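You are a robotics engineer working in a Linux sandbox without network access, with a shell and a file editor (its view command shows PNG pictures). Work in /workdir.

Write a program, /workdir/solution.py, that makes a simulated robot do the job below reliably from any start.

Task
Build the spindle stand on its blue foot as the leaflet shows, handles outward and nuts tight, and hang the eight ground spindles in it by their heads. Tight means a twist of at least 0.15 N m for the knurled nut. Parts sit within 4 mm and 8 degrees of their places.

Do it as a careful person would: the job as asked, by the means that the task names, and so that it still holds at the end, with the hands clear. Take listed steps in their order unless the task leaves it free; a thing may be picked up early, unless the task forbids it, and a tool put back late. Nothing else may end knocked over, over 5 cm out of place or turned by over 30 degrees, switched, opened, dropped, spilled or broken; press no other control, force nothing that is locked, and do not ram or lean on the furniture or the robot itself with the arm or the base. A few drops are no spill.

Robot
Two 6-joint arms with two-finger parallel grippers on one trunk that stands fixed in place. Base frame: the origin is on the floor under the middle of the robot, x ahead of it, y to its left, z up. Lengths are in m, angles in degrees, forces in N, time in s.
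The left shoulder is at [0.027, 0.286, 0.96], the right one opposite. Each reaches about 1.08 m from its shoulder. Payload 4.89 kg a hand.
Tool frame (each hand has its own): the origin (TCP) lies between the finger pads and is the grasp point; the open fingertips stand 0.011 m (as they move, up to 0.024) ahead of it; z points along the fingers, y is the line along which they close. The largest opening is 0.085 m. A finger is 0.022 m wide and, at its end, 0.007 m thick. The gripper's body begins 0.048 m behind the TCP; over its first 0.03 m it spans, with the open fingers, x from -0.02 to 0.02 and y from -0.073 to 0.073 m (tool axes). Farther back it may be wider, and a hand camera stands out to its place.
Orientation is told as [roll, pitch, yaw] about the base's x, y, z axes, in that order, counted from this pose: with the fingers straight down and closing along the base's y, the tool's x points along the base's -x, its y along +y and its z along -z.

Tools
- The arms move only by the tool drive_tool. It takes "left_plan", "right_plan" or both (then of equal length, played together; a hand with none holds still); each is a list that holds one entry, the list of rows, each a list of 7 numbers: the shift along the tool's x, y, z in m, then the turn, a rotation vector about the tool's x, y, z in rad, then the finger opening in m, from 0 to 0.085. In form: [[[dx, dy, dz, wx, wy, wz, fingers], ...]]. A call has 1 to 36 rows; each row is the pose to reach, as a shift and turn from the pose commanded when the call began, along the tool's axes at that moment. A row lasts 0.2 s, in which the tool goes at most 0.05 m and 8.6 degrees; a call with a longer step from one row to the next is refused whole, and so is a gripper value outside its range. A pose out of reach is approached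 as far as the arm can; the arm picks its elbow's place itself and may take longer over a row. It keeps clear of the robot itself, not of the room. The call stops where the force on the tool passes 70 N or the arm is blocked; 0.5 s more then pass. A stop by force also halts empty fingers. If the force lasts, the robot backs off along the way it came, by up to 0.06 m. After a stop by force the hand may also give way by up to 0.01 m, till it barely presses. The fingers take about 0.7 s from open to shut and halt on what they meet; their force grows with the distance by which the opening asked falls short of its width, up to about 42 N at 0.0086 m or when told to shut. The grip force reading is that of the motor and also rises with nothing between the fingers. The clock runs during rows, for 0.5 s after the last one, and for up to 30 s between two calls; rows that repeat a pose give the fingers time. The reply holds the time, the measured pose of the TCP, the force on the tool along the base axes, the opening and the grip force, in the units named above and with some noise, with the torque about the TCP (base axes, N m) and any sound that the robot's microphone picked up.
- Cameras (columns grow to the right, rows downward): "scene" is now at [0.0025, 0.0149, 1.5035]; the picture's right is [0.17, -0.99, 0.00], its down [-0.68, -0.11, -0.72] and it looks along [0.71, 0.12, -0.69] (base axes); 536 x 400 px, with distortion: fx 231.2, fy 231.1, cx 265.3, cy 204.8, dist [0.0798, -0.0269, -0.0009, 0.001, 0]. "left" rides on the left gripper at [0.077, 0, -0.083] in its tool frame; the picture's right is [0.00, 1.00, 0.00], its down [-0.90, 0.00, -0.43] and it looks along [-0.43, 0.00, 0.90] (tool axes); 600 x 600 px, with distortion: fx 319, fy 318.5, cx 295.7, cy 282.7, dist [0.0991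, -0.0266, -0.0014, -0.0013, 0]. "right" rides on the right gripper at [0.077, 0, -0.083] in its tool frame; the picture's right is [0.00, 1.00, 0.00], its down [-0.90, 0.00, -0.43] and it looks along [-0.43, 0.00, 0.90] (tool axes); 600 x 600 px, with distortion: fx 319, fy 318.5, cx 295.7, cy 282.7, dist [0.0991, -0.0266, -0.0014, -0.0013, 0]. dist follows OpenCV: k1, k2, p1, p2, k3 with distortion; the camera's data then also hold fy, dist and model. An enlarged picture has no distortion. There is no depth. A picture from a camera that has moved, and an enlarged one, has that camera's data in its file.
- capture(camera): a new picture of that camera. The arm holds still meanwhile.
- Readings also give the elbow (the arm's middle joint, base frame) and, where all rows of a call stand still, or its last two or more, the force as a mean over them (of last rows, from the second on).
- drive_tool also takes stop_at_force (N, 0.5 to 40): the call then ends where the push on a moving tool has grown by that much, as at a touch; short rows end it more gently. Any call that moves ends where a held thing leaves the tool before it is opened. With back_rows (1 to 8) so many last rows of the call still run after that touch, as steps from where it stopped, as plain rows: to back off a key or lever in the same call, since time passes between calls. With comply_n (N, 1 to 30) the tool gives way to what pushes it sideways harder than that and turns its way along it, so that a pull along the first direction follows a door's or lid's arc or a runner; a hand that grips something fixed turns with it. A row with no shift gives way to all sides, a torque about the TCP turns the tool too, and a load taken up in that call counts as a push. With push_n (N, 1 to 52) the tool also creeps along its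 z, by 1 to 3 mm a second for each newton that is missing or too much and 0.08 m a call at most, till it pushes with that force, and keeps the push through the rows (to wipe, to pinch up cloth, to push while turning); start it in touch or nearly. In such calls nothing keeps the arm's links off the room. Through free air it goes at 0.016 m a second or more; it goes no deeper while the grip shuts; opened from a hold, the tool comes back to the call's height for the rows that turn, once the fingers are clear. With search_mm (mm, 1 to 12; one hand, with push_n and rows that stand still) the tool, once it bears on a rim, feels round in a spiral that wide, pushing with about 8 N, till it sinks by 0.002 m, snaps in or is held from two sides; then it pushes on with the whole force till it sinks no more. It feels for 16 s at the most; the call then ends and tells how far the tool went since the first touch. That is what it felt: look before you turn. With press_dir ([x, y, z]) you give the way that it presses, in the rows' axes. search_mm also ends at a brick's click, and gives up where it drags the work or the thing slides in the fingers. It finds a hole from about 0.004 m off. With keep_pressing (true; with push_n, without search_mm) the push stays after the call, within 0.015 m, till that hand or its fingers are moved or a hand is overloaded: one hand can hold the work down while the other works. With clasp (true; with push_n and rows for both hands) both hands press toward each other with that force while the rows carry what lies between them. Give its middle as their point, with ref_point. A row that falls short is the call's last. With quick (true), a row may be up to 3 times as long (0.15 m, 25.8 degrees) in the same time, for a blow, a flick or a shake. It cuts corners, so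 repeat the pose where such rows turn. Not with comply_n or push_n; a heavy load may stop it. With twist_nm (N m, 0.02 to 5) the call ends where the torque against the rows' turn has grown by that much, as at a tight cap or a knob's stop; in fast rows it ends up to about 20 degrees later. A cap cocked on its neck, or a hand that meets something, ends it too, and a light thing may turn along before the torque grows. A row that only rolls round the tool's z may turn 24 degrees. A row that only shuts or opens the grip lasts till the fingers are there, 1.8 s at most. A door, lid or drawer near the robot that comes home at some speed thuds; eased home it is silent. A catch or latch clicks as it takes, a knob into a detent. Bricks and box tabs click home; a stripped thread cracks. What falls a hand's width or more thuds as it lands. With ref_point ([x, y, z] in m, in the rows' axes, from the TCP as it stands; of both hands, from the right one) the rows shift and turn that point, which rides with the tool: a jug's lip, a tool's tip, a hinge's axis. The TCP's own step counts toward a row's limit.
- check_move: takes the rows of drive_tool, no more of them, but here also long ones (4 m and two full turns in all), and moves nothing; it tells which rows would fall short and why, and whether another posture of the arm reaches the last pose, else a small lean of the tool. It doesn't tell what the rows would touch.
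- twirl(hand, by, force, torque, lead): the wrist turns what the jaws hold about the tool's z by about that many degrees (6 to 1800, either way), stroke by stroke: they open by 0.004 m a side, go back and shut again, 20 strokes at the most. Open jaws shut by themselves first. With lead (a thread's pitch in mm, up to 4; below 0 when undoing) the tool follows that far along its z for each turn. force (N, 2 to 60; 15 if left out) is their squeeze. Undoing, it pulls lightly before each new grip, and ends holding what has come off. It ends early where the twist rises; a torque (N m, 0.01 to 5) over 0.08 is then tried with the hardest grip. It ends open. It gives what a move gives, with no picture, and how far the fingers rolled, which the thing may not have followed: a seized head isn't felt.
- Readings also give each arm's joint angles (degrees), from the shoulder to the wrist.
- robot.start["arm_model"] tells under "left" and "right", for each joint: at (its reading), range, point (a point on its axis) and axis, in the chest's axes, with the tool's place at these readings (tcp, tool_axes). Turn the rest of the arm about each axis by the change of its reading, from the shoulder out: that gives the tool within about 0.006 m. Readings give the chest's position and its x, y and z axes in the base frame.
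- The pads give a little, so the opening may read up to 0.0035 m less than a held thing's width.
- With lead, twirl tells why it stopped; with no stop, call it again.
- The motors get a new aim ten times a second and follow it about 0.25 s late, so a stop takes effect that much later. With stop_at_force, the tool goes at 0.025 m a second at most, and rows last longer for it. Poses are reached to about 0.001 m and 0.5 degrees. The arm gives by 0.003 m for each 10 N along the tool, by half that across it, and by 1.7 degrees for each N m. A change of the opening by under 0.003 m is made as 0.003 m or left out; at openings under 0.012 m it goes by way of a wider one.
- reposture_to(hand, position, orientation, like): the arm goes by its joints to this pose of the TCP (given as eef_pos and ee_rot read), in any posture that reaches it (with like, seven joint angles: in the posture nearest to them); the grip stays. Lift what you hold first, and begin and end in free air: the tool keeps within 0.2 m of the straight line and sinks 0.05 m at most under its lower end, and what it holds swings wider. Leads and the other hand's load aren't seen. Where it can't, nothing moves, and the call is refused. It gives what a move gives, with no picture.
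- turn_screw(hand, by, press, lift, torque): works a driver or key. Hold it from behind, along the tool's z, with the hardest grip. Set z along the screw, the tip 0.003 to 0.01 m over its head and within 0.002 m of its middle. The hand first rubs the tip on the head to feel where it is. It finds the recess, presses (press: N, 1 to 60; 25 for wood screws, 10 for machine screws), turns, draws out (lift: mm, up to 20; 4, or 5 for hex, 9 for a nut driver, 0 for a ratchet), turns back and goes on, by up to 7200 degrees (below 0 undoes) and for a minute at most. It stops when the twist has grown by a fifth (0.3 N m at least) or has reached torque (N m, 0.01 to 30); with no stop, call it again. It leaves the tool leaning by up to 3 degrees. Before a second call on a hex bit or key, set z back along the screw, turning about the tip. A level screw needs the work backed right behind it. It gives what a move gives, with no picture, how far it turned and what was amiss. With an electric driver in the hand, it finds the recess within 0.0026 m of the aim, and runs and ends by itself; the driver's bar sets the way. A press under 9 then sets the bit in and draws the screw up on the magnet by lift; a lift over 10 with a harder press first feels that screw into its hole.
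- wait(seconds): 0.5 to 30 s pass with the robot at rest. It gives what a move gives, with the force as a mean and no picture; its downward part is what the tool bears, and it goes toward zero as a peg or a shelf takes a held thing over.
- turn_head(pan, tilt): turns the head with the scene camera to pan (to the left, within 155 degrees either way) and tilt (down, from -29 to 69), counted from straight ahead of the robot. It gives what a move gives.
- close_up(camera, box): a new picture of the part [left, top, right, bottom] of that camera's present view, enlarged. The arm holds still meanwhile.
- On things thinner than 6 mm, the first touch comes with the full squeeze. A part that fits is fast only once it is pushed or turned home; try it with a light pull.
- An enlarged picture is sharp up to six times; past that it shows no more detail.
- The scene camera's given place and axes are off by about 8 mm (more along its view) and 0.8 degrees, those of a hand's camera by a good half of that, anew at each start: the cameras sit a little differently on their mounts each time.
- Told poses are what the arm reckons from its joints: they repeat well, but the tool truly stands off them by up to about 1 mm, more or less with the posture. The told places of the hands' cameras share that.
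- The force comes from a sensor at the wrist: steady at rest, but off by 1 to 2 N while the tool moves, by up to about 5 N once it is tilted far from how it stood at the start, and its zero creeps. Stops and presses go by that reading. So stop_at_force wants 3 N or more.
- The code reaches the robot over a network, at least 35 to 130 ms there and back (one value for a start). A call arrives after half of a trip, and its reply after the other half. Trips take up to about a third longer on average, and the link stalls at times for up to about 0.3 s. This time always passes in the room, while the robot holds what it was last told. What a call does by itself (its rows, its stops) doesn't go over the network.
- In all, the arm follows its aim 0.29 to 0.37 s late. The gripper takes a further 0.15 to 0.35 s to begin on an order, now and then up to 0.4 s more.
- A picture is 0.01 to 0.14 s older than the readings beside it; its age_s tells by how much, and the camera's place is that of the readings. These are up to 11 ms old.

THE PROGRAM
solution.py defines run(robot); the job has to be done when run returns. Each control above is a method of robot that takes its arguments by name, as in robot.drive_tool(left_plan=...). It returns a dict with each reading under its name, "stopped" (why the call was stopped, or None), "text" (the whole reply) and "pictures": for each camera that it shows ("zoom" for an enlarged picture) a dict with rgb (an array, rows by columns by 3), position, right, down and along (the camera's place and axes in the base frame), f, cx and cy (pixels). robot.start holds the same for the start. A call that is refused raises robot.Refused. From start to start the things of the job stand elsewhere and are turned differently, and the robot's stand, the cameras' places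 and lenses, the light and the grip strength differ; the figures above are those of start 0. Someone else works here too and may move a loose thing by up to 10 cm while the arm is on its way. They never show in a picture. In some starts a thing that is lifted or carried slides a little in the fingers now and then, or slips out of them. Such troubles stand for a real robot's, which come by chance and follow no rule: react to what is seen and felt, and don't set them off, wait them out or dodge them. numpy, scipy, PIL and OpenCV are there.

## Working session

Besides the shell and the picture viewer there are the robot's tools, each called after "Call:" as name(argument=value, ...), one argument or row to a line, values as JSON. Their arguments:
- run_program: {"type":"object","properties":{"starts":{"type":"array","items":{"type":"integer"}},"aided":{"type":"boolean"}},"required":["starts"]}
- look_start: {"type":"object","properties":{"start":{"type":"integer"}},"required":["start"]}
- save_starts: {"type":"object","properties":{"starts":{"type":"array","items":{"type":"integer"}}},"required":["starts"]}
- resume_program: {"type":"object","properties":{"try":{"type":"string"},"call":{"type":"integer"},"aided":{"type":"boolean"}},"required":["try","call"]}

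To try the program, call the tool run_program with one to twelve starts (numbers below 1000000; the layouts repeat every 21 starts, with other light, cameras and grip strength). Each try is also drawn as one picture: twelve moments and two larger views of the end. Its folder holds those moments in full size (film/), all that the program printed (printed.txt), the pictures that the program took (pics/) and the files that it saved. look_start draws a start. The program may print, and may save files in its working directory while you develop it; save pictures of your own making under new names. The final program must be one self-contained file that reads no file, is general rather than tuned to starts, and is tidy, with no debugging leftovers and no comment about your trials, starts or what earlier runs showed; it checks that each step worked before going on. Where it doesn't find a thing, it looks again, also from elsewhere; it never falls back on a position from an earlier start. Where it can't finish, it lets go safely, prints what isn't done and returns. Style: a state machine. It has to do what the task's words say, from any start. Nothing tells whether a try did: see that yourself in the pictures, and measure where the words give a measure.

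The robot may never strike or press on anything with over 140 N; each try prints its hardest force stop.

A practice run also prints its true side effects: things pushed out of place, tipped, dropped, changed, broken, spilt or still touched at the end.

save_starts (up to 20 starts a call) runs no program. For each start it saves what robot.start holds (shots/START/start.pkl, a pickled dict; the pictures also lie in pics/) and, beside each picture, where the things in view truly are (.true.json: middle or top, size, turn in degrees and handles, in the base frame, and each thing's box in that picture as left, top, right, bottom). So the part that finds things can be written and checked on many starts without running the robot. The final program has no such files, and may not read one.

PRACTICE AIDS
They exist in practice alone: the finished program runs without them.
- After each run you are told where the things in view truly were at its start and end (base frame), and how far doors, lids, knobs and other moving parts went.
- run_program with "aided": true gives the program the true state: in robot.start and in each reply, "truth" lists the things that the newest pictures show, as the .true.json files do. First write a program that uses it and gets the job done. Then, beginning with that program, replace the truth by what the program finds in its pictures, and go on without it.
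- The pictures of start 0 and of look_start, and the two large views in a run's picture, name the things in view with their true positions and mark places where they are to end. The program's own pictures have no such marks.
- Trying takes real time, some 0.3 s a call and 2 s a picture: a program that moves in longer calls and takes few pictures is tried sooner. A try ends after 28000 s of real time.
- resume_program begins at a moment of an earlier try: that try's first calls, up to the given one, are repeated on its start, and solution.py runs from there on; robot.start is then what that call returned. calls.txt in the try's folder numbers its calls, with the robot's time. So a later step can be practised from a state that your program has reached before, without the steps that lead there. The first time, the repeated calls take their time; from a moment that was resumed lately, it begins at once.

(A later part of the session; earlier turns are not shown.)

```bash
cd /workdir; cat src/40_parts.py src/50_bench.py
```

```text
# ---------------------------------------------------------------- the parts

# The stand's frame lies level with the tops of the foot's sockets, x along the foot.
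FOOT_HEIGHT, TRAY_FLOOR, BOARD_HEIGHT, SOCKET_DEPTH = 0.034, 0.004, 0.010, 0.030
FOOT_RELIEF = [(0.0, 0.0, 0.125, 0.08, TRAY_FLOOR), *((x, 0.0, 0.002, 0.08, 0.014) for x in (-0.123, 0.123)),
               *((0.0, y, 0.125, 0.002, 0.014) for y in (-0.078, 0.078))]
CORNERS = np.array([[x, y, 0] for y in (0.05, -0.05) for x in (-0.095, 0.095)])
HOLES = np.array([[x, y, 0] for y in (0.022, -0.022) for x in (-0.054, -0.018, 0.018, 0.054)])
LEG_SIDE, LEG_BAR, LEG_LENGTH = 0.012, 0.130, 0.160
PLATE_THICKNESS, BAR_WIDTH, BAR_HEIGHT = 0.006, 0.018, 0.010
PLATE_TOP = LEG_BAR - SOCKET_DEPTH + PLATE_THICKNESS
HANDLE_TOP, HANDLE_ENDS = PLATE_TOP + BAR_HEIGHT, (1, -1)
STUD_TIP = LEG_LENGTH - SOCKET_DEPTH
SHANK, SPINDLE_LENGTH, SHANK_WIDTH, HEAD_WIDTH = 0.112, 0.140, 0.008, 0.012

# The rack's frame lies on its board, in the middle of the row of legs, x toward the spindles.
RACK_BOARD = [(0.05, 0.0, 0.155, 0.135)]
BLOCK_HEIGHT = 0.022
RACK_RELIEF = [(0.0, 0.0, 0.015, 0.116, BLOCK_HEIGHT), *((x, 0.0, 0.0045, 0.128, 0.0235) for x in (0.07, 0.154)),
               *((-0.07, y, 0.003, 0.003, 0.012) for y in (0.09, 0.03, -0.03, -0.09))]
LEG_SLOTS = [Pose([0, y, 0]) for y in (0.09, 0.03, -0.03, -0.09)]
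SPINDLE_SLOTS = [Pose([0.05, y, 0.022], about(Y, 90)) for y in np.arange(-3.5, 4) * 0.032]

# The frame of the plate's board lies on the bench, under the middle of the two rails.
RAIL_HEIGHT = 0.032
RAILS_RELIEF = [(0.0, -0.075, 0.135, 0.155, BOARD_HEIGHT), *((0.0, y, 0.055, 0.005, RAIL_HEIGHT) for y in (-0.036, 0.036))]

FOOT_BOXES = [(0.0, 0.0, 0.125, 0.08)]
HANDLE_BOXES = [(0.0, 0.0, 0.009, 0.062), (0.0335, 0.0, 0.004, 0.03),
                (0.02, 0.03, 0.012, 0.004), (0.02, -0.03, 0.012, 0.004)]


def socket_shape(eye, centre=np.zeros(3), count=8):
    return joined([rectangle(centre, 0.0062, 0.0062, count, 1), rectangle(centre, 0.012, 0.012, count)])


def leg_place(corner):
    return Pose(CORNERS[corner] - SOCKET_DEPTH * Z)


def spindle_place(hole):
    return Pose(HOLES[hole] + (PLATE_TOP - SHANK) * Z)


def foot_with(legs):
    """A shape of the foot's sockets, with legs in some of them."""
    def shape(eye):
        return joined([*(socket_shape(eye, corner, 5) for k, corner in enumerate(CORNERS) if k not in legs),
                       *(rectangle(CORNERS[k], 0.012, 0.012, 5) for k in legs),
                       *(leg_shape(leg_place(k).inverse()(eye)).placed(leg_place(k)) for k in legs)])
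    return shape


def foot_outline(legs):
    """A shape of the foot's rim and sockets, with legs in some of them."""
    return lambda eye: joined([foot_with(legs)(eye), rectangle(-0.02 * Z, 0.125, 0.08, 12)])


def leg_shape(eye):
    """A leg's upper part; its frame lies at its lower end, z toward the stud."""
    return joined([bar_outline(eye, 0.0058, 0.035, LEG_BAR, 16), rectangle(LEG_BAR * Z, 0.0058, 0.0058, 3),
                   rod_outline(eye, 0.003, LEG_BAR + 0.004, LEG_LENGTH - 0.004, 5)])


def spindle_shape(eye):
    """A spindle's frame lies at its tip, z toward the head."""
    return joined([rod_outline(eye, 0.004, 0.003, SHANK - 0.003, 16),
                   rod_outline(eye, 0.006, SHANK + 0.002, SPINDLE_LENGTH - 0.002, 6),
                   end_outline(eye, 0.003, 0.0, -1), end_outline(eye, 0.0055, SPINDLE_LENGTH, 1)])


def end_outline(eye, radius, z, side):
    """The arc that bounds a cylinder's upper (side 1) or lower (side -1) end, as seen from `eye`."""
    facing = (eye[2] - z) * side > 0
    middle = heading(eye) + (180 if facing else 0)
    angles = np.radians(middle + np.linspace(-50, 50, 5))
    out = np.c_[np.cos(angles), np.sin(angles), np.zeros(5)]
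    sight = unit(z * Z - eye)
    return Edges(z * Z + radius * out, np.cross(Z, out), unit(side * Z - side * sight[2] * sight))


def rack_shape(eye):
    parts = [(leg_shape, slot) for slot in LEG_SLOTS] + [(spindle_shape, slot) for slot in SPINDLE_SLOTS]
    return joined([shape(slot.inverse()(eye)).placed(slot) for shape, slot in parts])


def block_shape(eye):
    """The rack's block, once the legs are out of it."""
    return joined([rectangle(BLOCK_HEIGHT * Z, 0.0145, 0.1147, 8),
                   *(rectangle(slot(BLOCK_HEIGHT * Z), 0.0065, 0.0065, 4, 1) for slot in LEG_SLOTS)])


def hole_shape(eye):
    return circle(np.zeros(3), 0.0045, 24)


def slab_side(eye, middle, run, out, depth):
    """The outline of one side of a slab: its lower edge if that side shows from the eye, else its upper one."""
    middle = middle - (depth - 0.0003 if (eye - middle) @ out > 0 else 0.0003) * Z
    return segment(middle - run, middle + run, out, 12)


def plate_with(handles, spindles):
    """A shape of the plate with some handles and spindles; its frame lies in the middle of its upper face."""
    def shape(eye):
        parts = [slab_side(eye, 0.064 * out, 0.08 * X, out, PLATE_THICKNESS) for out in (Y, -Y)]
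        parts += [slab_side(eye, 0.086 * end * X + BAR_HEIGHT * Z, 0.035 * Y, -end * X, BAR_HEIGHT) if end in handles
                  else slab_side(eye, 0.108 * end * X, 0.05 * Y, end * X, PLATE_THICKNESS) for end in HANDLE_ENDS]
        parts += [circle(hole + (SPINDLE_LENGTH - SHANK) * Z, 0.0015, 6, 1) if k in spindles else circle(hole, 0.0045, 12)
                  for k, hole in enumerate(HOLES)]
        return joined(parts)
    return shape


def plate_shape(eye):
    return joined([*(circle(hole, 0.0045, 12) for hole in HOLES), *(circle(corner, 0.00375, 10) for corner in CORNERS),
                   rectangle(np.zeros(3), 0.108, 0.064, 10)])


def handle_shape(eye):
    """A handle's frame lies in the middle of its bar's upper face, x toward the loop."""
    loop = Pose([0.0335, 0, -0.005], about(X, 90))
    return joined([circle(0.05 * Y, 0.0038, 16), circle(-0.05 * Y, 0.0038, 16),
                   segment([-0.009, -0.062, 0], [-0.009, 0.062, 0], -X, 14),
                   segment([0.009, -0.062, 0], [0.009, 0.062, 0], X, 14),
                   *(segment([-0.009, y, 0], [0.009, y, 0], y * Y, 4) for y in (-0.062, 0.062)),
                   rod_outline(loop.inverse()(eye), 0.004, -0.02, 0.02, 6).placed(loop)])


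def rod_points(length):
    return np.linspace(0, length, 9)[:, None] * Z


def box_corners(half_x, half_y, low, high):
    return np.array(list(product((-half_x, half_x), (-half_y, half_y), (low, high))))


def find_flat(views, test, boxes, centre, half, cell, yaws, rim):
    """The best place for a flat thing of one colour, and a score up to 1."""
    plan = Plan(centre, half, cell)
    return plan.match(plan.votes(views, test), boxes, yaws, rim)


def follow(views, shape, pose, reach, turn, spread):
    """Look for a shape near a pose; returns its fitted pose and how well the pictures bear it out."""
    if reach > 0.003:
        pose = scan(views, shape, pose, reach, turn)
    pose = refine(views, shape, pose, spread)
    return pose, agreement(views, shape, pose)


def best_fit(views, shape, guesses, spread):
    """The best of the fits of a shape that begin at some rough poses, and how well the pictures bear it out."""
    best = (None, 0.0)
    for guess in guesses:
        if guess is not None and best[1] < 0.8:
            pose = refine(views, shape, guess, spread, (0.0035, 0.002, 0.0012, 0.0008))
            best = max(best, (pose, agreement(views, shape, pose)), key=lambda fit: fit[1])
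            note("  fit", shape.__name__, pose.p, pose.yaw, pose.tilt, agreement(views, shape, pose))
    return best


def calibrate(views, poses, shape):
    """A camera's mount, from views of one thing that was fitted in each alone; and the misfit left."""
    traces, models = [], []
    for view, pose in zip(views, poses):
        models.append(seen_from(view, shape, pose))
        traces.append(Trace(view, models[-1].placed(pose), 0.0008, 1))
    start = Pose(poses[0].p, about(Z, poses[0].yaw))

    def misses(x):
        for view in views:
            view.correct(x[:6])
        return np.concatenate([trace.misses(displaced(start, x[6:])(model.points))
                               for trace, model in zip(traces, models)])

    spread = np.r_[leeway(0.006, 0.006, 0.008, 0.7, 0.7, 0.7), leeway(0.02, 0.02, 0.02, 0.1, 0.1, 3)]
    x = robust_solve(misses, robust_solve(misses, np.zeros(12), spread), spread)
    left = np.abs(misses(x))
    return x[:6], displaced(start, x[6:]), float(np.percentile(left[np.isfinite(left)], 80))


# ---------------------------------------------------------------- the workplace

TRAVEL, LOW_TRAVEL, LOADED_SHIFT = 0.25, 0.055, 0.026
FROM_THE_FRONT = ((0, 0, 1.0), (25, 30, 1.15), (25, -30, 1.15))
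FROM_LOW_DOWN = ((55, 0, 1.0),)
FROM_ALL_ROUND = ((20, 80, 1.0), (-20, 0, 1.0), (20, 0, 1.0), (20, -80, 1.0))
TABLE_TINTS = (0.02, -0.2)
PARKED = {"left": Pose([0.52, 0.48, 1.1], tool_axes()), "right": Pose([0.48, -0.42, 1.08], tool_axes())}


def distances(points, boxes):
    """How far each point is from the nearest of some boxes, each a pose and half sizes."""
    least = np.full(np.shape(points)[:-1], np.inf)
    for box, half in boxes:
        outside = np.maximum(np.abs(box.inverse()(points)) - half, 0)
        least = np.minimum(least, np.sqrt((outside * outside).sum(-1)))
    return least


def room(poses, width, boxes):
    """For each pose of a hand, its least distance from the boxes."""
    centres, radii = hand_balls(width)
    return (distances(np.array([pose(centres) for pose in poses]), boxes) - radii).min(1)


class Bench:
    """What is known of the workplace, and ways to look at it and to move about in it."""

    def __init__(self, robot):
        self.link = Link(robot)
        self.left, self.right = Arm(self.link, "left"), Arm(self.link, "right")
        self.stand = self.rack = self.rails = None
        self.standing_legs, self.loose_nuts, self.false_nuts = [], [], []
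        self.racked_spindles = list(range(len(SPINDLE_SLOTS)))
        self.legs_in, self.handles_on, self.nuts_on, self.nuts_tight, self.spindles_in = [], [], [], [], []
        self.plate_on = False

    @property
    def top(self):
        return self.left.top

    # -- room

    def tall_things(self):
        leg = (0.007, 0.007, LEG_LENGTH / 2)
        boxes = [(pose @ Pose(Z * LEG_LENGTH / 2), leg) for pose in self.standing_legs]
        if self.rack is not None:
            boxes.append((self.rack @ Pose([0.29, 0.0, 0.1]), (0.05, 0.18, 0.12)))
        if self.stand is not None:
            parts = [(corner - 0.015 * Z, (0.012, 0.012, 0.015)) for corner in CORNERS]
            parts += [(CORNERS[k] + 0.05 * Z, leg) for k in self.legs_in]
            parts += [(0.103 * Z, (0.108, 0.064, 0.003))] * self.plate_on
            parts += [([x * end, 0, 0.111], half) for end in self.handles_on
                      for x, half in ((0.095, (0.009, 0.062, 0.005)), (0.12, (0.013, 0.034, 0.005)))]
            parts += [(CORNERS[k] + 0.124 * Z, (0.011, 0.011, 0.008)) for k in self.nuts_on]
            parts += [(HOLES[k] + 0.064 * Z, (0.006, 0.006, SPINDLE_LENGTH / 2)) for k in self.spindles_in]
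            boxes += [(self.stand @ Pose(middle), half) for middle, half in parts]
        return boxes

    def all_things(self, arm):
        """The tall things and the low ones, at the heights at which this arm sees them."""
        def relief(pose, base, blocks):
            frame = Pose(at_height(pose.p, arm.top + base), pose.R)
            return [(frame @ Pose([x, y, 0]), (a, b, height)) for x, y, a, b, height in blocks]

        front = 0.42 if self.rack is None else self.rack.p[0] - 0.2
        boxes = self.tall_things() + [(Pose([front + 0.5, 0, arm.top - 0.1]), (0.5, 2.0, 0.1))]
        if self.stand is not None:
            boxes += relief(self.stand, 0, FOOT_RELIEF)
        if self.rails is not None:
            boxes += relief(self.rails, 0, RAILS_RELIEF)
        if self.rack is not None:
            boxes += relief(self.rack, 0, [(*RACK_BOARD[0], BOARD_HEIGHT)]) + relief(self.rack, BOARD_HEIGHT, RACK_RELIEF)
            rack = Pose(at_height(self.rack.p, arm.top + BOARD_HEIGHT), self.rack.R)
            boxes += [(rack @ SPINDLE_SLOTS[k] @ Pose(Z * SPINDLE_LENGTH / 2), (0.005, 0.005, SPINDLE_LENGTH / 2))
                      for k in self.racked_spindles]
            neighbour = Pose([front + 0.36, rack.p[1] - 0.68, arm.top - 0.1])
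            boxes.append((neighbour, (0.5, 0.5, 0.1)))
        return boxes

    def other(self, arm):
        return self.right if arm is self.left else self.left

    def nearer_arm(self, place):
        """The arm that works at a place: the right one at the rack, the left one at the stand."""
        return self.left if self.rack.inverse()(place)[1] > 0.22 else self.right

    def allows(self, arm, *poses):
        """Whether the arm reaches these poses with its links clear of everything."""
        for pose in poses:
            q = arm.posture(pose)
            if q is None or distances(arm.links(q), self.all_things(arm)).min() < LINK_RADIUS + 0.01:
                return False
        return True

    def gaps(self, arm, postures):
        """For each posture, how far the arm and its load are from all things and from the other arm."""
        centres, radii = arm.balls(postures)
        (others,), their_radii = self.other(arm).balls([self.other(arm).joints])
        apart = [(cdist(own, others) - their_radii).min(1) for own in centres]
        over_plate = [(self.stand @ Pose(0.117 * Z), (0.108, 0.064, 0.018))] if self.plate_on else []
        return (np.minimum(distances(centres, self.all_things(arm) + over_plate), apart) - radii).min(1)

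    def climb(self, arm, q, height):
        """Postures from q up to a height, drawing back where the reach or the room needs it."""
        way, gap = [q], self.gaps(arm, [q])[0]
        while len(way) < 30:
            pose = arm.forward(way[-1])[0]
            if pose.p[2] >= height:
                break
            back, out = unit(level(arm.base - pose.p)), -pose.R[:, 2]
            compass = [about(Z, angle) @ back for angle in (0, 45, -45, 90, -90, 135, -135, 180)]
            for direction in (Z, Z + 0.5 * back, Z + out, out, *(rise * Z + aside for rise in (1, 0.3) for aside in compass)):
                q = arm.solve(pose.shifted(0.02 * unit(direction)), way[-1])
                if q is not None and arm.strain(q) <= arm.strain(way[-1]):
                    wider = self.gaps(arm, [q])[0]
                    if wider >= min(gap, 0.02) - 0.002:
                        way, gap = way + [q], wider
                        break
            else:
                break
        return way

    def route(self, arm, start, end):
        """Three runs of postures from one posture to another: up, across by the joints, and down."""
        for height in self.top + TRAVEL + np.arange(0, 0.21, 0.05):
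            up, down = self.climb(arm, start, height), self.climb(arm, end, height)[::-1]
            count = int(np.degrees(np.abs(down[0] - up[-1]) * [2, 2, 2, 1, 1, 0.7]).max()) + 2
            across = np.linspace(up[-1], down[0], count)
            gaps = self.gaps(arm, [*across[::3], across[-1]])
            if gaps.min() >= max(min(0.03, gaps[0] - 0.003, gaps[-1] - 0.003), 0.012):
                return up, across, down
        raise Setback(f"there is no free way for the {arm.side} arm")

    def low_route(self, arm, start, end):
        """Three runs of postures for a load: up, straight across no higher than is needed, and down; or None."""
        first, last = arm.forward(start)[0], arm.forward(end)[0]
        count = int(max(norm(level(last.p - first.p)) / 0.012, np.degrees(np.abs(end - start)).max() / 2.5)) + 2
        run, guides = 0.012 * np.arange(count), np.linspace(start, end, count)
        line = [Pose(level(p), arm.forward(q)[0].R) for p, q in zip(np.linspace(first.p, last.p, count), guides)]
        at_start, at_end = np.minimum(self.gaps(arm, [start, end]) - 0.002, 0.02)
        needs = np.minimum(np.minimum(at_start + 0.25 * run, 0.018 + 0.25 * run[::-1]), 0.025)

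        def posture(k, z, need):
            q = arm.solve(line[k].shifted(z * Z), guides[k])
            easy = q is not None and arm.strain(q) <= max(arm.strain(start), 0.03)
            return q if easy and self.gaps(arm, [q])[0] >= need else None

        outline = np.vstack([hand_balls(arm.width)[0], arm.load])
        heights = np.max([first.p[2] - run, last.p[2] - run[::-1],
                          [self.top + LOW_TRAVEL - pose(outline)[:, 2].min() for pose in line]], axis=0)
        for k in [*range(count), *reversed(range(count)), *range(count)]:
            z = next((z for z in heights[k] + np.arange(0, 0.25, 0.008) if posture(k, z, needs[k]) is not None), None)
            if z is None:
                return None
            heights = np.maximum(heights, z - np.abs(run - run[k]))
        runs = [[posture(0, z, at_start) for z in np.arange(first.p[2], heights[0] + 0.004, 0.008)],
                [posture(k, z, need) for k, (z, need) in enumerate(zip(heights, needs))],
                [posture(-1, z, at_end) for z in np.arange(last.p[2], heights[-1] + 0.004, 0.008)[::-1]]]
        return None if any(q is None for run in runs for q in run) else runs

    def go(self, arm, goal, opening=None):
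        """Travel to a pose through free air; slowly and low over the bench with a part in the hand."""
        if opening is not None:
            arm.opening = opening
        loaded = arm.opening == 0
        step = LOADED_SHIFT if loaded else ROW_SHIFT
        if norm(level(goal.p - arm.pose.p)) < 0.03 and turn_between(goal, arm.pose) < 10:
            return arm.move(goal, step)
        start, end = arm.solve(arm.pose, arm.joints), arm.posture(goal)
        start = arm.joints if start is None else start
        if end is None:
            raise Setback(f"the {arm.side} arm cannot reach its goal")
        rows = []
        for run in (loaded and self.low_route(arm, start, end)) or self.route(arm, start, end):
            if len(run) > 1:
                rows += rows[-1:] + thinned([arm.forward(q)[0] for q in run], step)
        arm.fly(rows[:-1] + [goal])

    def park(self, arm):
        if norm(arm.pose.p - PARKED[arm.side].p) > 0.02:
            self.go(arm, PARKED[arm.side])

    def call_up(self, arm):
        """Make way for one arm by parking the other."""
        self.park(self.other(arm))
        return arm

    def clear(self, arm, keep_hold=False):
        """Let go, unless told to keep hold, and rise straight up out of the work."""
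        if arm.opening == 0 and not keep_hold:
            arm.grip(min(arm.width + 0.012, FULL_OPEN))
        if arm.pose.R[2, 2] > -0.6 and not keep_hold:
            arm.shift(-0.04 * arm.pose.R[:, 2], stop_at_force=15)
        way = self.climb(arm, arm.joints, self.top + TRAVEL)
        if len(way) > 1:
            told = arm.forward(way[0])[0].inverse() @ arm.pose
            arm.play([arm.forward(q)[0] @ told for q in way[1:]], stop_at_force=20)

    def stand_aside(self, arm):
        """Take a part in the left hand up and out of the other hand's view of the stand."""
        here = arm.pose
        self.go(arm, Pose([min(here.p[0], 0.64), self.stand.p[1] + 0.28, self.top + TRAVEL + 0.06], here.R))

    def put_down(self, arm):
        """Lower what the hand still holds onto the bench beside the stand, and let go."""
        if arm.opening == 0 and arm.width > 0.003:
            self.clear(arm, keep_hold=True)
            spot = self.stand.p + [0.02, 0.27, 0] if arm is self.left else self.rack([0, -0.22, 0])
            self.go(arm, Pose(at_height(spot, self.top + TRAVEL), arm.pose.R))
            arm.shift(-TRAVEL * Z, stop_at_force=6)
            arm.grip(arm.width + 0.015)

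    def vantage(self, arm, target, distance, lean=0, turn=0, roll=0):
        """A free pose within reach from which the arm's camera sees the target, or None."""
        for farther, more in product((1.0, 1.2, 1.45), range(0, 61, 10)):
            axes = tool_axes(arm.bearing(target) + turn, min(lean + more, 60), roll)
            pose = viewpoint(target, distance * farther, axes)
            if room([pose], FULL_OPEN, self.all_things(arm))[0] > 0.025 and self.allows(arm, pose):
                return pose
        return None

    def visit(self, arm, target, distance, opening=FULL_OPEN, **how):
        """Take the arm's camera to where it sees a place."""
        pose = self.vantage(arm, target, distance, **how)
        if pose is None:
            raise Setback(f"the {arm.side} camera cannot get a view of the place")
        self.go(arm, pose, 0 if arm.opening == 0 else opening)

    def view(self, arm, target, distance, **how):
        self.visit(arm, target, distance, **how)
        return arm.look()

    def views(self, arm, target, distance, sides=FROM_THE_FRONT):
        """Pictures of a place from one side after another, for as long as they are asked for."""
        for lean, turn, farther in sides:
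            if self.vantage(arm, target, distance * farther, lean, turn) is not None:
                yield self.view(arm, target, distance * farther, lean=lean, turn=turn)

    # -- the stand

    def foot_in(self, view, near, half):
        """The foot's pose as one picture shows it, or None."""
        centre = at_height(near, self.top + 0.012)
        pose, score = find_flat([view], is_blue, FOOT_BOXES, centre, half, 0.004, np.arange(-180, 0, 3), 0.02)
        if score < 0.4:
            return None
        yaw = pose.yaw if self.stand is None else self.stand.yaw + wrap(pose.yaw - self.stand.yaw, 180)
        pose = Pose(at_height(pose.p, self.top + FOOT_HEIGHT), about(Z, yaw))
        pose = scan([view], foot_outline(self.legs_in), pose, 0.012, 3, 0.0 if self.legs_in else 0.018)
        pose, share = follow([view], foot_with(self.legs_in), pose, 0, 0, leeway(0.004, 0.004, 0.006, 1, 1, 2))
        note("foot", pose.p, pose.yaw, score, share)
        return pose if share > 0.45 else None

    def balance(self, arm, view, foot):
        """Take a camera's colour cast from the bare table round the foot."""
        plan = Plan(at_height(foot.p, self.top), 0.2, 0.004)
        colours, seen = plan.colours(view)
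        beyond = (np.abs(foot.inverse()(plan.points))[..., :2] - [0.125, 0.08]).max(-1)
        red, blue, _ = tints(colours[seen & (beyond > 0.012) & (beyond < 0.035)])
        if len(red) > 100:
            cast = np.clip([np.median(red), np.median(blue)] - np.array(TABLE_TINTS), -0.3, 0.3)
            change = np.exp([-cast[0], 0, -cast[1]], dtype=np.float32)
            arm.gains, view.image = arm.gains * change, view.image * change

    def find_foot(self):
        """Look for the foot all over the bench."""
        for place in ([0.76, 0.17], [0.72, 0.4], [0.72, -0.05]):
            target = np.array([*place, self.top])
            for view in self.views(self.left, target, 0.42):
                foot = self.foot_in(view, target, 0.45)
                if foot is not None:
                    self.stand = Pose(at_height(foot.p, self.top + FOOT_HEIGHT), about(Z, foot.yaw))
                    self.balance(self.left, view, foot)
                    return
        raise Setback("the foot was not found")

    def calibrate(self, arm):
        """Find how the arm's camera truly sits on it, from views of the foot; returns the foot's pose."""
        arm.mount, views, poses = np.zeros(6), [], []
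        for lean, turn, roll in ((0, 0, 90), (0, 0, 0), (0, 0, -90), (35, -25, -30), (45, 0, 0), (35, 25, 30)):
            if self.vantage(arm, self.stand.p, 0.25, lean, turn, roll) is None:
                continue
            view = self.view(arm, self.stand.p, 0.25, lean=lean, turn=turn, roll=roll)
            foot = self.foot_in(view, self.stand.p, 0.3)
            if foot is not None:
                views.append(view)
                poses.append(foot)
        if len(views) < 4:
            raise Setback("too few pictures showed the foot")
        mount, foot, misfit = calibrate(views, poses, foot_with([]))
        note("calibrated", arm.side, len(views), mount[:3] * 1e3, np.degrees(mount[3:]), foot.p, foot.yaw, misfit)
        if misfit > 0.0009:
            raise Setback("the foot did not stay in one place")
        self.balance(arm, views[1], foot)
        arm.mount, arm.top = mount, foot.p[2] - FOOT_HEIGHT
        return Pose(foot.p, about(Z, foot.yaw))

    def follow_plate(self, view, reach=0.006):
        """Measure the stand again by the plate that lies on it."""
        guess = self.stand @ Pose(PLATE_TOP * Z)
        plate, share = follow([view], plate_with(self.handles_on, self.spindles_in), guess, reach, 1, leeway(0.002, 0.002, yaw=0.4))
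        note("stand by plate", (plate.p - guess.p) * 1e3, plate.yaw - guess.yaw, share)
        if share < 0.4:
            raise Setback("the stand is no longer where it was")
        self.stand = plate @ Pose(-PLATE_TOP * Z)

    # -- the rack

    def find_rack(self):
        """Look for the board that holds the legs and the spindles; a finer measurement stays if it agrees."""
        target = at_height(self.stand.p - [0.02, 0.3, 0] if self.rack is None else self.rack.p, self.top + BOARD_HEIGHT)
        for view in self.views(self.right, target, 0.4):
            if self.rack is None:
                self.balance(self.right, view, self.stand)
            rack, score = find_flat([view], is_wood, RACK_BOARD, target, 0.36, 0.004, np.arange(-30, 31, 2), 0.02)
            note("rack", rack.p, rack.yaw, score)
            if score > 0.45:
                if self.rack is None or norm(rack.p - self.rack.p) > 0.012 or turn_between(rack, self.rack) > 4:
                    self.rack = rack
                return
        raise Setback("the rack was not found")

    def follow_rack(self, view):
        """Measure the rack again with the right camera; returns whether the picture bore it out."""
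        guess = Pose(at_height(self.rack.p, self.right.top + BOARD_HEIGHT), self.rack.R)
        rack, share = follow([view], block_shape, guess, 0.012, 2, leeway(0.002, 0.002, yaw=1))
        note("rack by block", (rack.p - guess.p) * 1e3, rack.yaw - guess.yaw, share)
        if share > 0.5:
            self.rack = rack
        return share > 0.5
```

```bash
cd /workdir; cat src/55_hands.py src/68_nuts.py
```

```text
# ---------------------------------------------------------------- taking hold


def sight(view, shape, pose, kept, name, reach=0.005):
    """Measure a part again just before it is taken; it may have shifted, but not along `kept`."""
    start = Pose(pose.p, rotation(swing(Z, kept)))
    inner = start.inverse() @ pose
    moved, share = follow([view], lambda eye: shape(inner.inverse()(eye)).placed(inner), start, reach, 0,
                          leeway(0.002, 0.002))
    note(name, "close", (moved.p - pose.p) * 1e3, share)
    if share < 0.5:
        raise Setback(f"the {name} is no longer where it was")
    return moved @ inner


def take(arm, grasp, approach, width, slack=0.002):
    """Close in along the fingers, feeling for obstacles, and grip a thing of a known width."""
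    opening, ahead = arm.opening, grasp.R[:, 2]
    arm.settle(grasp.shifted(-approach * ahead), along=ahead)
    for _ in range(3):
        stopped = arm.shift(grasp.p - arm.pose.p, stop_at_force=6)
        if not stopped or norm(grasp.p - arm.pose.p) < slack:
            if abs(arm.grip(0) - width) < 0.003:
                arm.last_grasp = arm.pose
                return
            note("width", arm.width)
            arm.grip(opening)
            break
        note("met", (grasp.p - arm.pose.p) * 1e3, arm.force)
        arm.shift(-0.004 * ahead)
    arm.shift(-approach * ahead)
    arm.failed_grasps.append(grasp)
    raise Setback("the fingers could not take hold")


def lift(arm, rise, name):
    """Raise the part that has just been taken, and check that it came along."""
    width = arm.width
    arm.shift(rise, step=0.01)
    check_hold(arm, width, name)


def set_down(bench, arm, place, over=0.035):
    """Bring the hand to a pose, or as near it from above as what it holds allows, and let go."""
    bench.go(arm, place.shifted(over * Z))
    arm.shift(-(over + 0.004) * Z, step=0.003, stop_at_force=5)
    note("set down", (arm.pose.p - place.p) * 1e3, arm.force)
    arm.grip(arm.width + 0.012)
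    arm.shift(0.035 * unit(Z - arm.pose.R[:, 2]), step=0.01)


def among_nuts(bench, arm):
    return bench.all_things(arm) + [(nut, (0.011, 0.011, 0.011)) for nut in bench.loose_nuts]


def cramp(gap):
    return (np.maximum(0.004 - gap, 0) / 0.003) ** 2


def holds(arm, width):
    return arm.opening == 0 and abs(arm.width - width) < 0.003


def check_hold(arm, width, name):
    if not holds(arm, width):
        raise Setback(f"the {name} has left the hand")


# ---------------------------------------------------------------- step 5: the nuts

# A nut's frame lies in the middle of its knurl, z pointing away from the collar.
KNURL_RADIUS, KNURL_HALF, COLLAR_RADIUS, COLLAR_END = 0.011, 0.0055, 0.0078, 0.0105
NUT_RIMS = np.array([(KNURL_HALF, 0.0103), (KNURL_HALF - 0.0006, KNURL_RADIUS), (0.0006 - KNURL_HALF, KNURL_RADIUS),
                     (0.0005 - COLLAR_END, COLLAR_RADIUS), (-COLLAR_END, 0.0073)])
NUT_WIDTH, NUT_OPENING = 2 * KNURL_RADIUS, 0.03
NUT_UNDER_TOOL = fingertip_lead(NUT_WIDTH) - KNURL_HALF + 0.0005
SNUG, TIGHT, FIRM = 0.1, 0.17, 0.26
STEEP = -0.7


def nut_shape(eye):
    """The rims of a nut that show from the eye, and the sides of its knurl."""
    def arc(z, radius, count, least):
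        rim = circle(z * Z, radius, count)
        return rim[rim.across @ unit(level(eye)) > least]

    parts = [rod_outline(eye, KNURL_RADIUS, -KNURL_HALF, KNURL_HALF, 3)]
    steep = abs(unit(eye)[2])
    if steep < 0.2:
        parts += [arc(KNURL_HALF, 0.0106, 32, 0), arc(-KNURL_HALF, 0.0106, 32, 0), arc(-COLLAR_END, 0.0075, 24, 0.3)]
    elif eye[2] > 0:
        parts += [arc(KNURL_HALF, 0.0106, 32, -2), arc(KNURL_HALF, 0.0037, 24, -2), arc(-0.005, KNURL_RADIUS, 32, 0.2)]
    else:
        parts += [arc(-COLLAR_END, 0.0075, 24, -2), arc(-COLLAR_END, 0.0037, 24, -2),
                  arc(-KNURL_HALF, 0.0106, 32, -0.6), arc(0.005, KNURL_RADIUS, 32, 0.2)]
    return joined(parts)


def nut_reach(axes, normals):
    """How far a nut stands out from its middle along each normal, for each direction of its axis."""
    along = (axes @ normals.T)[..., None]
    return (along * NUT_RIMS[:, 0] + np.sqrt(np.maximum(1 - along ** 2, 0)) * NUT_RIMS[:, 1]).max(-1)


def brass_outline(view, near, radius):
    """The planes through the camera that touch the brass thing near a place, or None."""
    scale, middle = view.pixels_per_metre(near), view.project(near)
    rows, columns = np.indices(view.clear.shape)
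    away = np.hypot(columns - middle[0], rows - middle[1])
    mask = is_brass(view.smooth(0.0002 * scale)) & (away < radius * scale) & (view.clear > 0)
    size = max(int(0.0012 * scale), 2)
    mask = cv2.morphologyEx(mask.astype(np.uint8), cv2.MORPH_OPEN, np.ones((size | 1,) * 2, np.uint8))
    labels = cv2.connectedComponents(mask)[1]
    counts = np.bincount(labels[(away < 0.012 * scale) & (labels > 0)], minlength=1)
    return touching_planes(view, labels == counts.argmax()) if counts.max() > (0.008 * scale) ** 2 else None


def nut_guesses(views, near):
    """Some unlike poses of a nut whose outline fits the brass in the pictures, the best first."""
    axes = all_directions(2000)
    for radius in (0.024, 0.016):
        outlines = [planes for planes in (brass_outline(view, near, radius) for view in views) if planes is not None]
        if len(outlines) < 2:
            return []
        planes = np.vstack(outlines)
        middles, misfits = fit_between(planes, nut_reach(axes, planes[:, :3]), 0.0004)
        near = middles[misfits.argmin()]
    guesses = []
    for _ in range(6):
        best = misfits.argmin()
        guesses.append((Pose(middles[best], rotation(swing(Z, axes[best]))), misfits[best]))
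        misfits[axes @ axes[best] > 0.88] = np.inf
    return guesses


def face_marks(view, nut):
    """The share of the nut's face that is not plain in a picture, as it should be."""
    eye = nut.inverse()(view.pose.p)
    if abs(unit(eye)[2]) < 0.35:
        return 0.0
    z, radii = (KNURL_HALF, np.arange(0.0048, 0.0097, 0.0004)) if eye[2] > 0 else (-COLLAR_END, (0.0048, 0.0055, 0.0062))
    pixels = view.project(nut(np.array([circle(z * Z, radius, 24).points for radius in radii])))
    brightness = np.log(sample(view.smooth(1), pixels).mean(-1) + 8)
    return float((np.ptp(brightness, axis=0) > 0.2).mean())


def fit_nut(views, near):
    """The pose of the nut near a place, and how well the pictures bear it out."""
    best = (None, 0.0)
    for guess, misfit in nut_guesses(views, near):
        nut = refine(views, nut_shape, guess, leeway(0.001, 0.001, 0.001, 6, 6), (0.0012, 0.0007))
        marks = np.mean([face_marks(view, nut) for view in views])
        score = agreement(views, nut_shape, nut, 0.0004) - 500 * misfit - 0.3 * marks
        note("    nut guess", guess.R[:, 2], round(misfit * 1e3, 2), "->", nut.R[:, 2], round(marks, 2), round(score, 2))
        if score > best[1]:
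            best = (nut, score)
    return best


def for_nuts(bench, view):
    """The picture, with the plate's yellow made grey and the nuts on their studs left out."""
    red, blue, _ = tints(view.smooth(1))
    plate = view.covered(bench.stand(box_corners(0.12, 0.076, PLATE_TOP - 0.012, PLATE_TOP + 0.005))) & (red - blue < 1.08)
    view.image[plate] = view.image[plate].mean(-1, keepdims=True)
    for corner in bench.nuts_on:
        view.hide(nut_seat(bench.stand, corner)(box_corners(0.015, 0.015, -0.013, 0.012)))
    return view


def brass_spots(bench, view, centre, half):
    """The places on the bench or on the plate at which a picture shows a nut-sized patch of brass."""
    plan = Plan(at_height(centre, bench.top + 0.018), half, 0.002)
    brass = (plan.votes([for_nuts(bench, view)], is_brass) > 0).astype(np.float32)
    filled, spots = cv2.GaussianBlur(brass, (0, 0), 3), []
    off_table = np.abs(plan.points[..., 0] - bench.rack.p[0]) > 0.22
    filled[off_table | (cv2.dilate(cv2.blur(brass, (25, 25)), np.ones((15, 15))) > 0.6)] = 0
    while filled.max() > 0.4 and len(spots) < 8:
        low = plan.points.reshape(-1, 3)[filled.argmax()]
        high = view.at_height(view.project(low), bench.stand.p[2] + HANDLE_TOP)
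        spots.append(high if (np.abs(bench.stand.inverse()(high))[:2] < [0.11, 0.064]).all() else low)
        filled[np.linalg.norm(plan.points - low, axis=-1) < 0.019] = 0
    return spots


def survey_nuts(bench):
    """Look for the loose nuts: on and round the rack, then farther off."""
    missing = len(CORNERS) - len(bench.nuts_on)
    bench.loose_nuts = []
    for arm, target, sides in ((bench.right, bench.rack([-0.06, 0, 0]), FROM_THE_FRONT),
                               (bench.left, bench.stand([0, -0.03, 0]), FROM_THE_FRONT + FROM_LOW_DOWN),
                               (bench.right, bench.rack([0.08, -0.05, 0]), FROM_ALL_ROUND),
                               (bench.left, bench.stand([-0.05, 0.08, 0]), FROM_ALL_ROUND)):
        for view in bench.views(bench.call_up(arm), target, 0.33, sides):
            if arm is bench.right:
                bench.follow_rack(view)
            for spot in brass_spots(bench, view, target, 0.3):
                if all(norm(level(spot - nut.p)) > 0.018 for nut in bench.loose_nuts + bench.false_nuts):
                    bench.loose_nuts.append(Pose(spot))
            note("nuts", [nut.p for nut in bench.loose_nuts])
            if len(bench.loose_nuts) >= missing:
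                return
        if bench.loose_nuts:
            return
    bench.false_nuts = []
    raise Setback("no nut was found")


def measure_nut(bench, arm, near):
    """The pose of the nut near a place, from enlarged pictures taken from three sides."""
    views = []
    for lean, turn in ((30, 45), (0, 0), (30, -45), (15, 90), (15, -90), (45, 0), (45, 25), (45, -25)):
        if bench.vantage(arm, near, 0.17, lean, turn) is None:
            continue
        bench.visit(arm, near, 0.17, lean=lean, turn=turn)
        views.append(for_nuts(bench, arm.look_at([near], 50)))
        nut, score = fit_nut(views, near) if len(views) > 2 else (None, 0.0)
        if score > 0.5:
            note("nut", nut.p, nut.R[:, 2], nut.tilt, score)
            return nut
    bench.false_nuts.append(Pose(near))
    raise Setback("the nut could not be made out")


def standing_flat(bench, arm, nut):
    """The nut's pose on the left arm's reckoning if it stands upright on a level place, else None."""
    height = nut.p[2] - COLLAR_END - arm.top
    support = min((0.0, TRAY_FLOOR, BOARD_HEIGHT, BOARD_HEIGHT + BLOCK_HEIGHT, FOOT_HEIGHT + PLATE_TOP),
                  key=lambda level: abs(level - height))
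    if nut.tilt < 8 and abs(support - height) < 0.003:
        return Pose(at_height(nut.p, bench.top + support + COLLAR_END))
    return None


def screwing_grasp(bench, nut):
    """The left hand's grasp from straight above on an upright nut, or None if there is no room or reach."""
    arm, place = bench.left, nut.p + NUT_UNDER_TOOL * Z
    turns = np.arange(-90, 91, 15)
    grasps = [Pose(place, tool_axes(arm.bearing(place) + turn)) for turn in turns]
    gaps = room(grasps, NUT_OPENING, among_nuts(bench, arm)) * [not arm.failed_at(grasp) for grasp in grasps]
    best = (np.minimum(gaps, 0.005) - 1e-5 * np.abs(turns)).argmax()
    return grasps[best] if gaps[best] > 0.002 and bench.allows(arm, grasps[best], grasps[best].shifted(0.06 * Z)) else None


def nut_grasps(bench, arm, nut):
    """The grasps on a nut for which there is room, each as a pose, the width gripped and a cost."""
    axis = nut.R[:, 2]
    first = unit(np.cross(axis, Z)) if 5 < nut.tilt < 175 else unit(np.cross(axis, X))
    ways = [(about(axis, spin) @ first, nut.p, NUT_WIDTH) for spin in range(0, 360, 15)]
    ways += [(side * axis, nut([0, 0, (KNURL_HALF - COLLAR_END) / 2]), KNURL_HALF + COLLAR_END) for side in (-1, 1)]
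    grasps, things = [], among_nuts(bench, arm)
    for across, middle, width in ways:
        poses, costs = [], []
        for lean, bite, aside in product(range(-60, 61, 10), (0.001, 0.0035, 0.006), (0, -0.004, 0.004)):
            ahead = about(across, lean) @ unit(across[2] * across - Z)
            if abs(across[2]) < 0.6 and ahead[2] < -0.45 and (bite > 0.003 or abs(ahead @ axis) > 0.7):
                axes = np.column_stack([np.cross(across, ahead), across, ahead])
                poses.append(Pose(middle + axes @ [aside, 0, bite - fingertip_lead(width)], axes))
                costs.append((1 + ahead[2]) + 20 * (ahead[2] > STEEP) + 40 * (0.006 - bite) + 20 * abs(aside))
        if poses:
            gaps = room(poses, width + NUT_OPENING - NUT_WIDTH, things)
            grasps += [(pose, width, cost + cramp(gap)) for pose, cost, gap in zip(poses, costs, gaps)
                       if gap > 0.0008 and not arm.failed_at(pose)]
    return grasps


def landing_cost(before, after):
    """How bad it is to let a nut go at a tilt, given the tilt at which it lay; None where it may fall any way."""
    if after < 26:
        return (after / 22) ** 2
    if 80 < after < 108:
        return (3 if before > 115 else 8) + ((after - 92) / 14) ** 2
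    return 12 if after > 160 else None


def set_down_pose(bench, arm, held, width, lean):
    """Where the hand, at a lean, can set its nut down on the rack for the left hand to take; or None."""
    axis = tool_axes(0, lean, 180) @ held.R[:, 2]
    low = nut_reach(axis[None], -Z[None])[0, 0]
    rack, things = Pose(at_height(bench.rack.p, arm.top + BOARD_HEIGHT), bench.rack.R), among_nuts(bench, arm)
    spots = [rack([x, y, 0]) for y in (0.06, 0.112, 0.0, -0.06) for x in (-0.046, -0.078)]
    if axis[2] > 0.8:
        spots += [rack([0, y, BLOCK_HEIGHT]) for y in (0.06, 0.0, -0.06)]
    choices = []
    for spot in spots:
        upright = Pose(at_height(spot, spot[2] - arm.top + bench.top + COLLAR_END))
        if any(norm(level(spot - nut.p)) < 0.036 for nut in bench.loose_nuts):
            continue
        if axis[2] > 0.8 and screwing_grasp(bench, upright) is None:
            continue
        axes = [tool_axes(rack.yaw + head, lean, 180) for head in range(0, 360, 15)]
        poses = [Pose(spot + (low + 0.001) * Z - R @ held.p, R) for R in axes]
        gaps = room(poses, width + NUT_OPENING - NUT_WIDTH, things)
        choices += [(cramp(gap) + 0.01 * len(choices) / 24, pose) for gap, pose in zip(gaps, poses) if gap > 0.001]
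    for _, pose in sorted(choices, key=lambda choice: choice[0]):
        if bench.allows(arm, pose, pose.shifted(0.05 * Z)):
            return pose
    return None


def plan_turning(bench, arm, nut):
    """The grasp and the setting down that bring a nut nearest to standing upright."""
    plans = []
    for grasp, width, cost in nut_grasps(bench, arm, nut):
        held = grasp.inverse() @ nut
        for lean in range(-40, 81, 5):
            landing = landing_cost(nut.tilt, angle_between(tool_axes(0, lean, 180) @ held.R[:, 2], Z))
            if landing is not None:
                plans.append((cost + landing + (lean / 70) ** 2, grasp, width, held, lean))
    reached, placed = {}, {}
    for cost, grasp, width, held, lean in sorted(plans, key=lambda plan: plan[0]):
        if id(grasp) not in reached:
            reached[id(grasp)] = bench.allows(arm, grasp, grasp.shifted(-0.03 * grasp.R[:, 2]), grasp.shifted(0.05 * Z))
        kind = (lean, *np.round(np.r_[held.p * 1000, held.R[:, 2] * 10]))
        if reached[id(grasp)] and kind not in placed and len(placed) < 150:
            placed[kind] = set_down_pose(bench, arm, held, width, lean)
            if placed[kind] is not None:
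                note("plan", round(cost, 2), "pick", grasp.R[:, 2], width, held.p * 1e3, "place lean", lean, placed[kind].R[:, 2], bench.rack.inverse()((placed[kind] @ held).p), (placed[kind] @ held).tilt, len(placed))
                return grasp, width, placed[kind]
    raise Setback("there is no way to take hold of the nut")


def turn_nut(bench, arm, nut):
    """Take a nut and set it down nearer to upright, within the left hand's reach; returns where."""
    grasp, width, place = plan_turning(bench, arm, nut)
    opening = width + NUT_OPENING - NUT_WIDTH
    bench.go(arm, grasp.shifted(-0.03 * grasp.R[:, 2]), opening)
    seen = sight(arm.look_at([nut.p], 50), nut_shape, nut, unit(nut.p - arm.pose(CAMERA)), "nut")
    take(arm, grasp.shifted(seen.p - nut.p), 0.03, width, slack=0.003)
    held = arm.pose.inverse() @ seen
    lift(arm, 0.04 * (Z if grasp.R[2, 2] < STEEP else -grasp.R[:, 2]), "nut")
    bench.go(arm, place.shifted(0.03 * Z))
    check_hold(arm, width, "nut")
    arm.settle(place.shifted(0.005 * Z), held.p, within=0.001)
    arm.shift(-0.009 * Z, step=0.002, stop_at_force=4)
    note("set down", (arm.pose.p - place.p) * 1e3, arm.force)
    spot = (arm.pose @ held).p
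    arm.grip(opening + 0.002)
    arm.shift(0.035 * unit(Z - arm.pose.R[:, 2]), step=0.01)
    return spot


def fetch_nut(bench, nut):
    """Take an upright nut from above with the left hand; returns its pose in the hand."""
    arm, grasp = bench.left, screwing_grasp(bench, nut)
    bench.go(arm, grasp.shifted(0.03 * Z), NUT_OPENING)
    seen = sight(arm.look_at([nut.p], 50), nut_shape, nut, Z, "nut")
    take(arm, grasp.shifted(seen.p - nut.p), 0.03, NUT_WIDTH)
    held = arm.pose.inverse() @ Pose(seen.p, arm.pose.R @ FINGERS_DOWN)
    lift(arm, 0.03 * Z, "nut")
    return held


def nut_seat(stand, corner):
    """The pose of a nut that is screwed home."""
    return stand @ Pose(CORNERS[corner] + (HANDLE_TOP + COLLAR_END) * Z)


def nut_on_stud(view, seat):
    """How high over its seat a picture shows a nut on the stud, or None."""
    fits = [follow([view], nut_shape, seat.shifted(height * Z), 0, 0, leeway(0.0005, 0.0005, 0.002))
            for height in np.arange(0, 0.0121, 0.003)]
    nut, share = max(fits, key=lambda fit: fit[1])
    note("nut on stud", (nut.p - seat.p) * 1e3, share)
    return nut.p[2] - seat.p[2] if share > 0.6 else None


def set_nut(bench, held, corner):
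    """Lower the nut in the hand onto a stud, and keep hold of it."""
    arm = bench.left

    def seat():
        return nut_seat(bench.stand, corner).p

    def hand_over(height):
        return Pose(seat() + height * Z, about(Z, arm.bearing(seat()))) @ held.inverse()

    stud = STUD_TIP - HANDLE_TOP
    bench.go(arm, hand_over(stud + 0.015))
    for _ in range(4):
        check_hold(arm, NUT_WIDTH, "nut")
        bench.follow_plate(arm.look())
        nut = arm.pose @ held
        nut = refine([arm.look_at([nut.p], 50)], nut_shape, nut, leeway(0.001, 0.0005))
        note("nut in hand", (nut.p - (arm.pose @ held).p) * 1e3)
        held = arm.pose.inverse() @ nut
        arm.settle(hand_over(stud + 0.002), held.p, within=0.0003)
        arm.shift(-(stud + 0.002) * Z, step=0.003, stop_at_force=5)
        note("on stud", ((arm.pose @ held).p - seat()) * 1e3, arm.force)
        if ((arm.pose @ held).p - seat())[2] < stud - 0.005:
            return
        arm.move(hand_over(stud + 0.015), step=0.01)
    raise Setback("the nut would not go over the stud")


def regrip_nut(bench, corner):
    """Take hold of a nut that is on its stud already; returns how high over its seat it is."""
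    arm, seat = bench.left, nut_seat(bench.stand, corner)
    grasp = Pose(seat.p + NUT_UNDER_TOOL * Z, tool_axes(arm.bearing(seat.p)))
    bench.go(arm, grasp.shifted(0.04 * Z), NUT_OPENING)
    bench.follow_plate(arm.look())
    moved = nut_seat(bench.stand, corner)
    height = nut_on_stud(arm.look_at([moved.p], 50), moved)
    if height is None:
        raise Setback("there is no nut on the stud")
    take(arm, grasp.shifted(moved.p - seat.p + height * Z), 0.025, NUT_WIDTH)
    return height


def run_down(arm):
    """Twirl the nut in the hand down its stud until the twist rises, and rise from it."""
    for _ in range(3):
        stopped = arm.link.call("twirl", hand=arm.side, by=1800, force=25, torque=SNUG, lead=1)["stopped"]
        note("twirled", arm.link.readings["fingers rolled"], stopped)
        if stopped:
            break
    arm.opening = arm.width
    arm.shift(0.04 * Z)


def pull_tight(arm):
    """Twist the nut in the hand in slow strokes, firmly unless the fingers slip; returns whether it is tight."""
    start = arm.pose
    stroke = [start @ Pose(np.zeros(3), about(Z, 1.5 * (row + 1))) for row in range(MOST_ROWS)]
    for torque in (FIRM, FIRM, TIGHT, TIGHT, TIGHT):
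        stopped = arm.play(stroke, twist_nm=torque)
        note("pulled", torque, bool(stopped), turn_between(start, arm.pose))
        if stopped and "torque grew" in stopped:
            return True
        arm.grip(NUT_OPENING)
        arm.move(start)
        arm.grip(0)
    return False


def tighten_nut(bench, corner):
    """Screw a nut down its stud until it is tight."""
    arm = bench.left
    if not holds(arm, NUT_WIDTH):
        regrip_nut(bench, corner)
    for _ in range(3):
        run_down(arm)
        if regrip_nut(bench, corner) < 0.0025 and pull_tight(arm):
            arm.grip(NUT_OPENING)
            arm.shift(0.04 * Z)
            return
    raise Setback("the nut is not tight")
```

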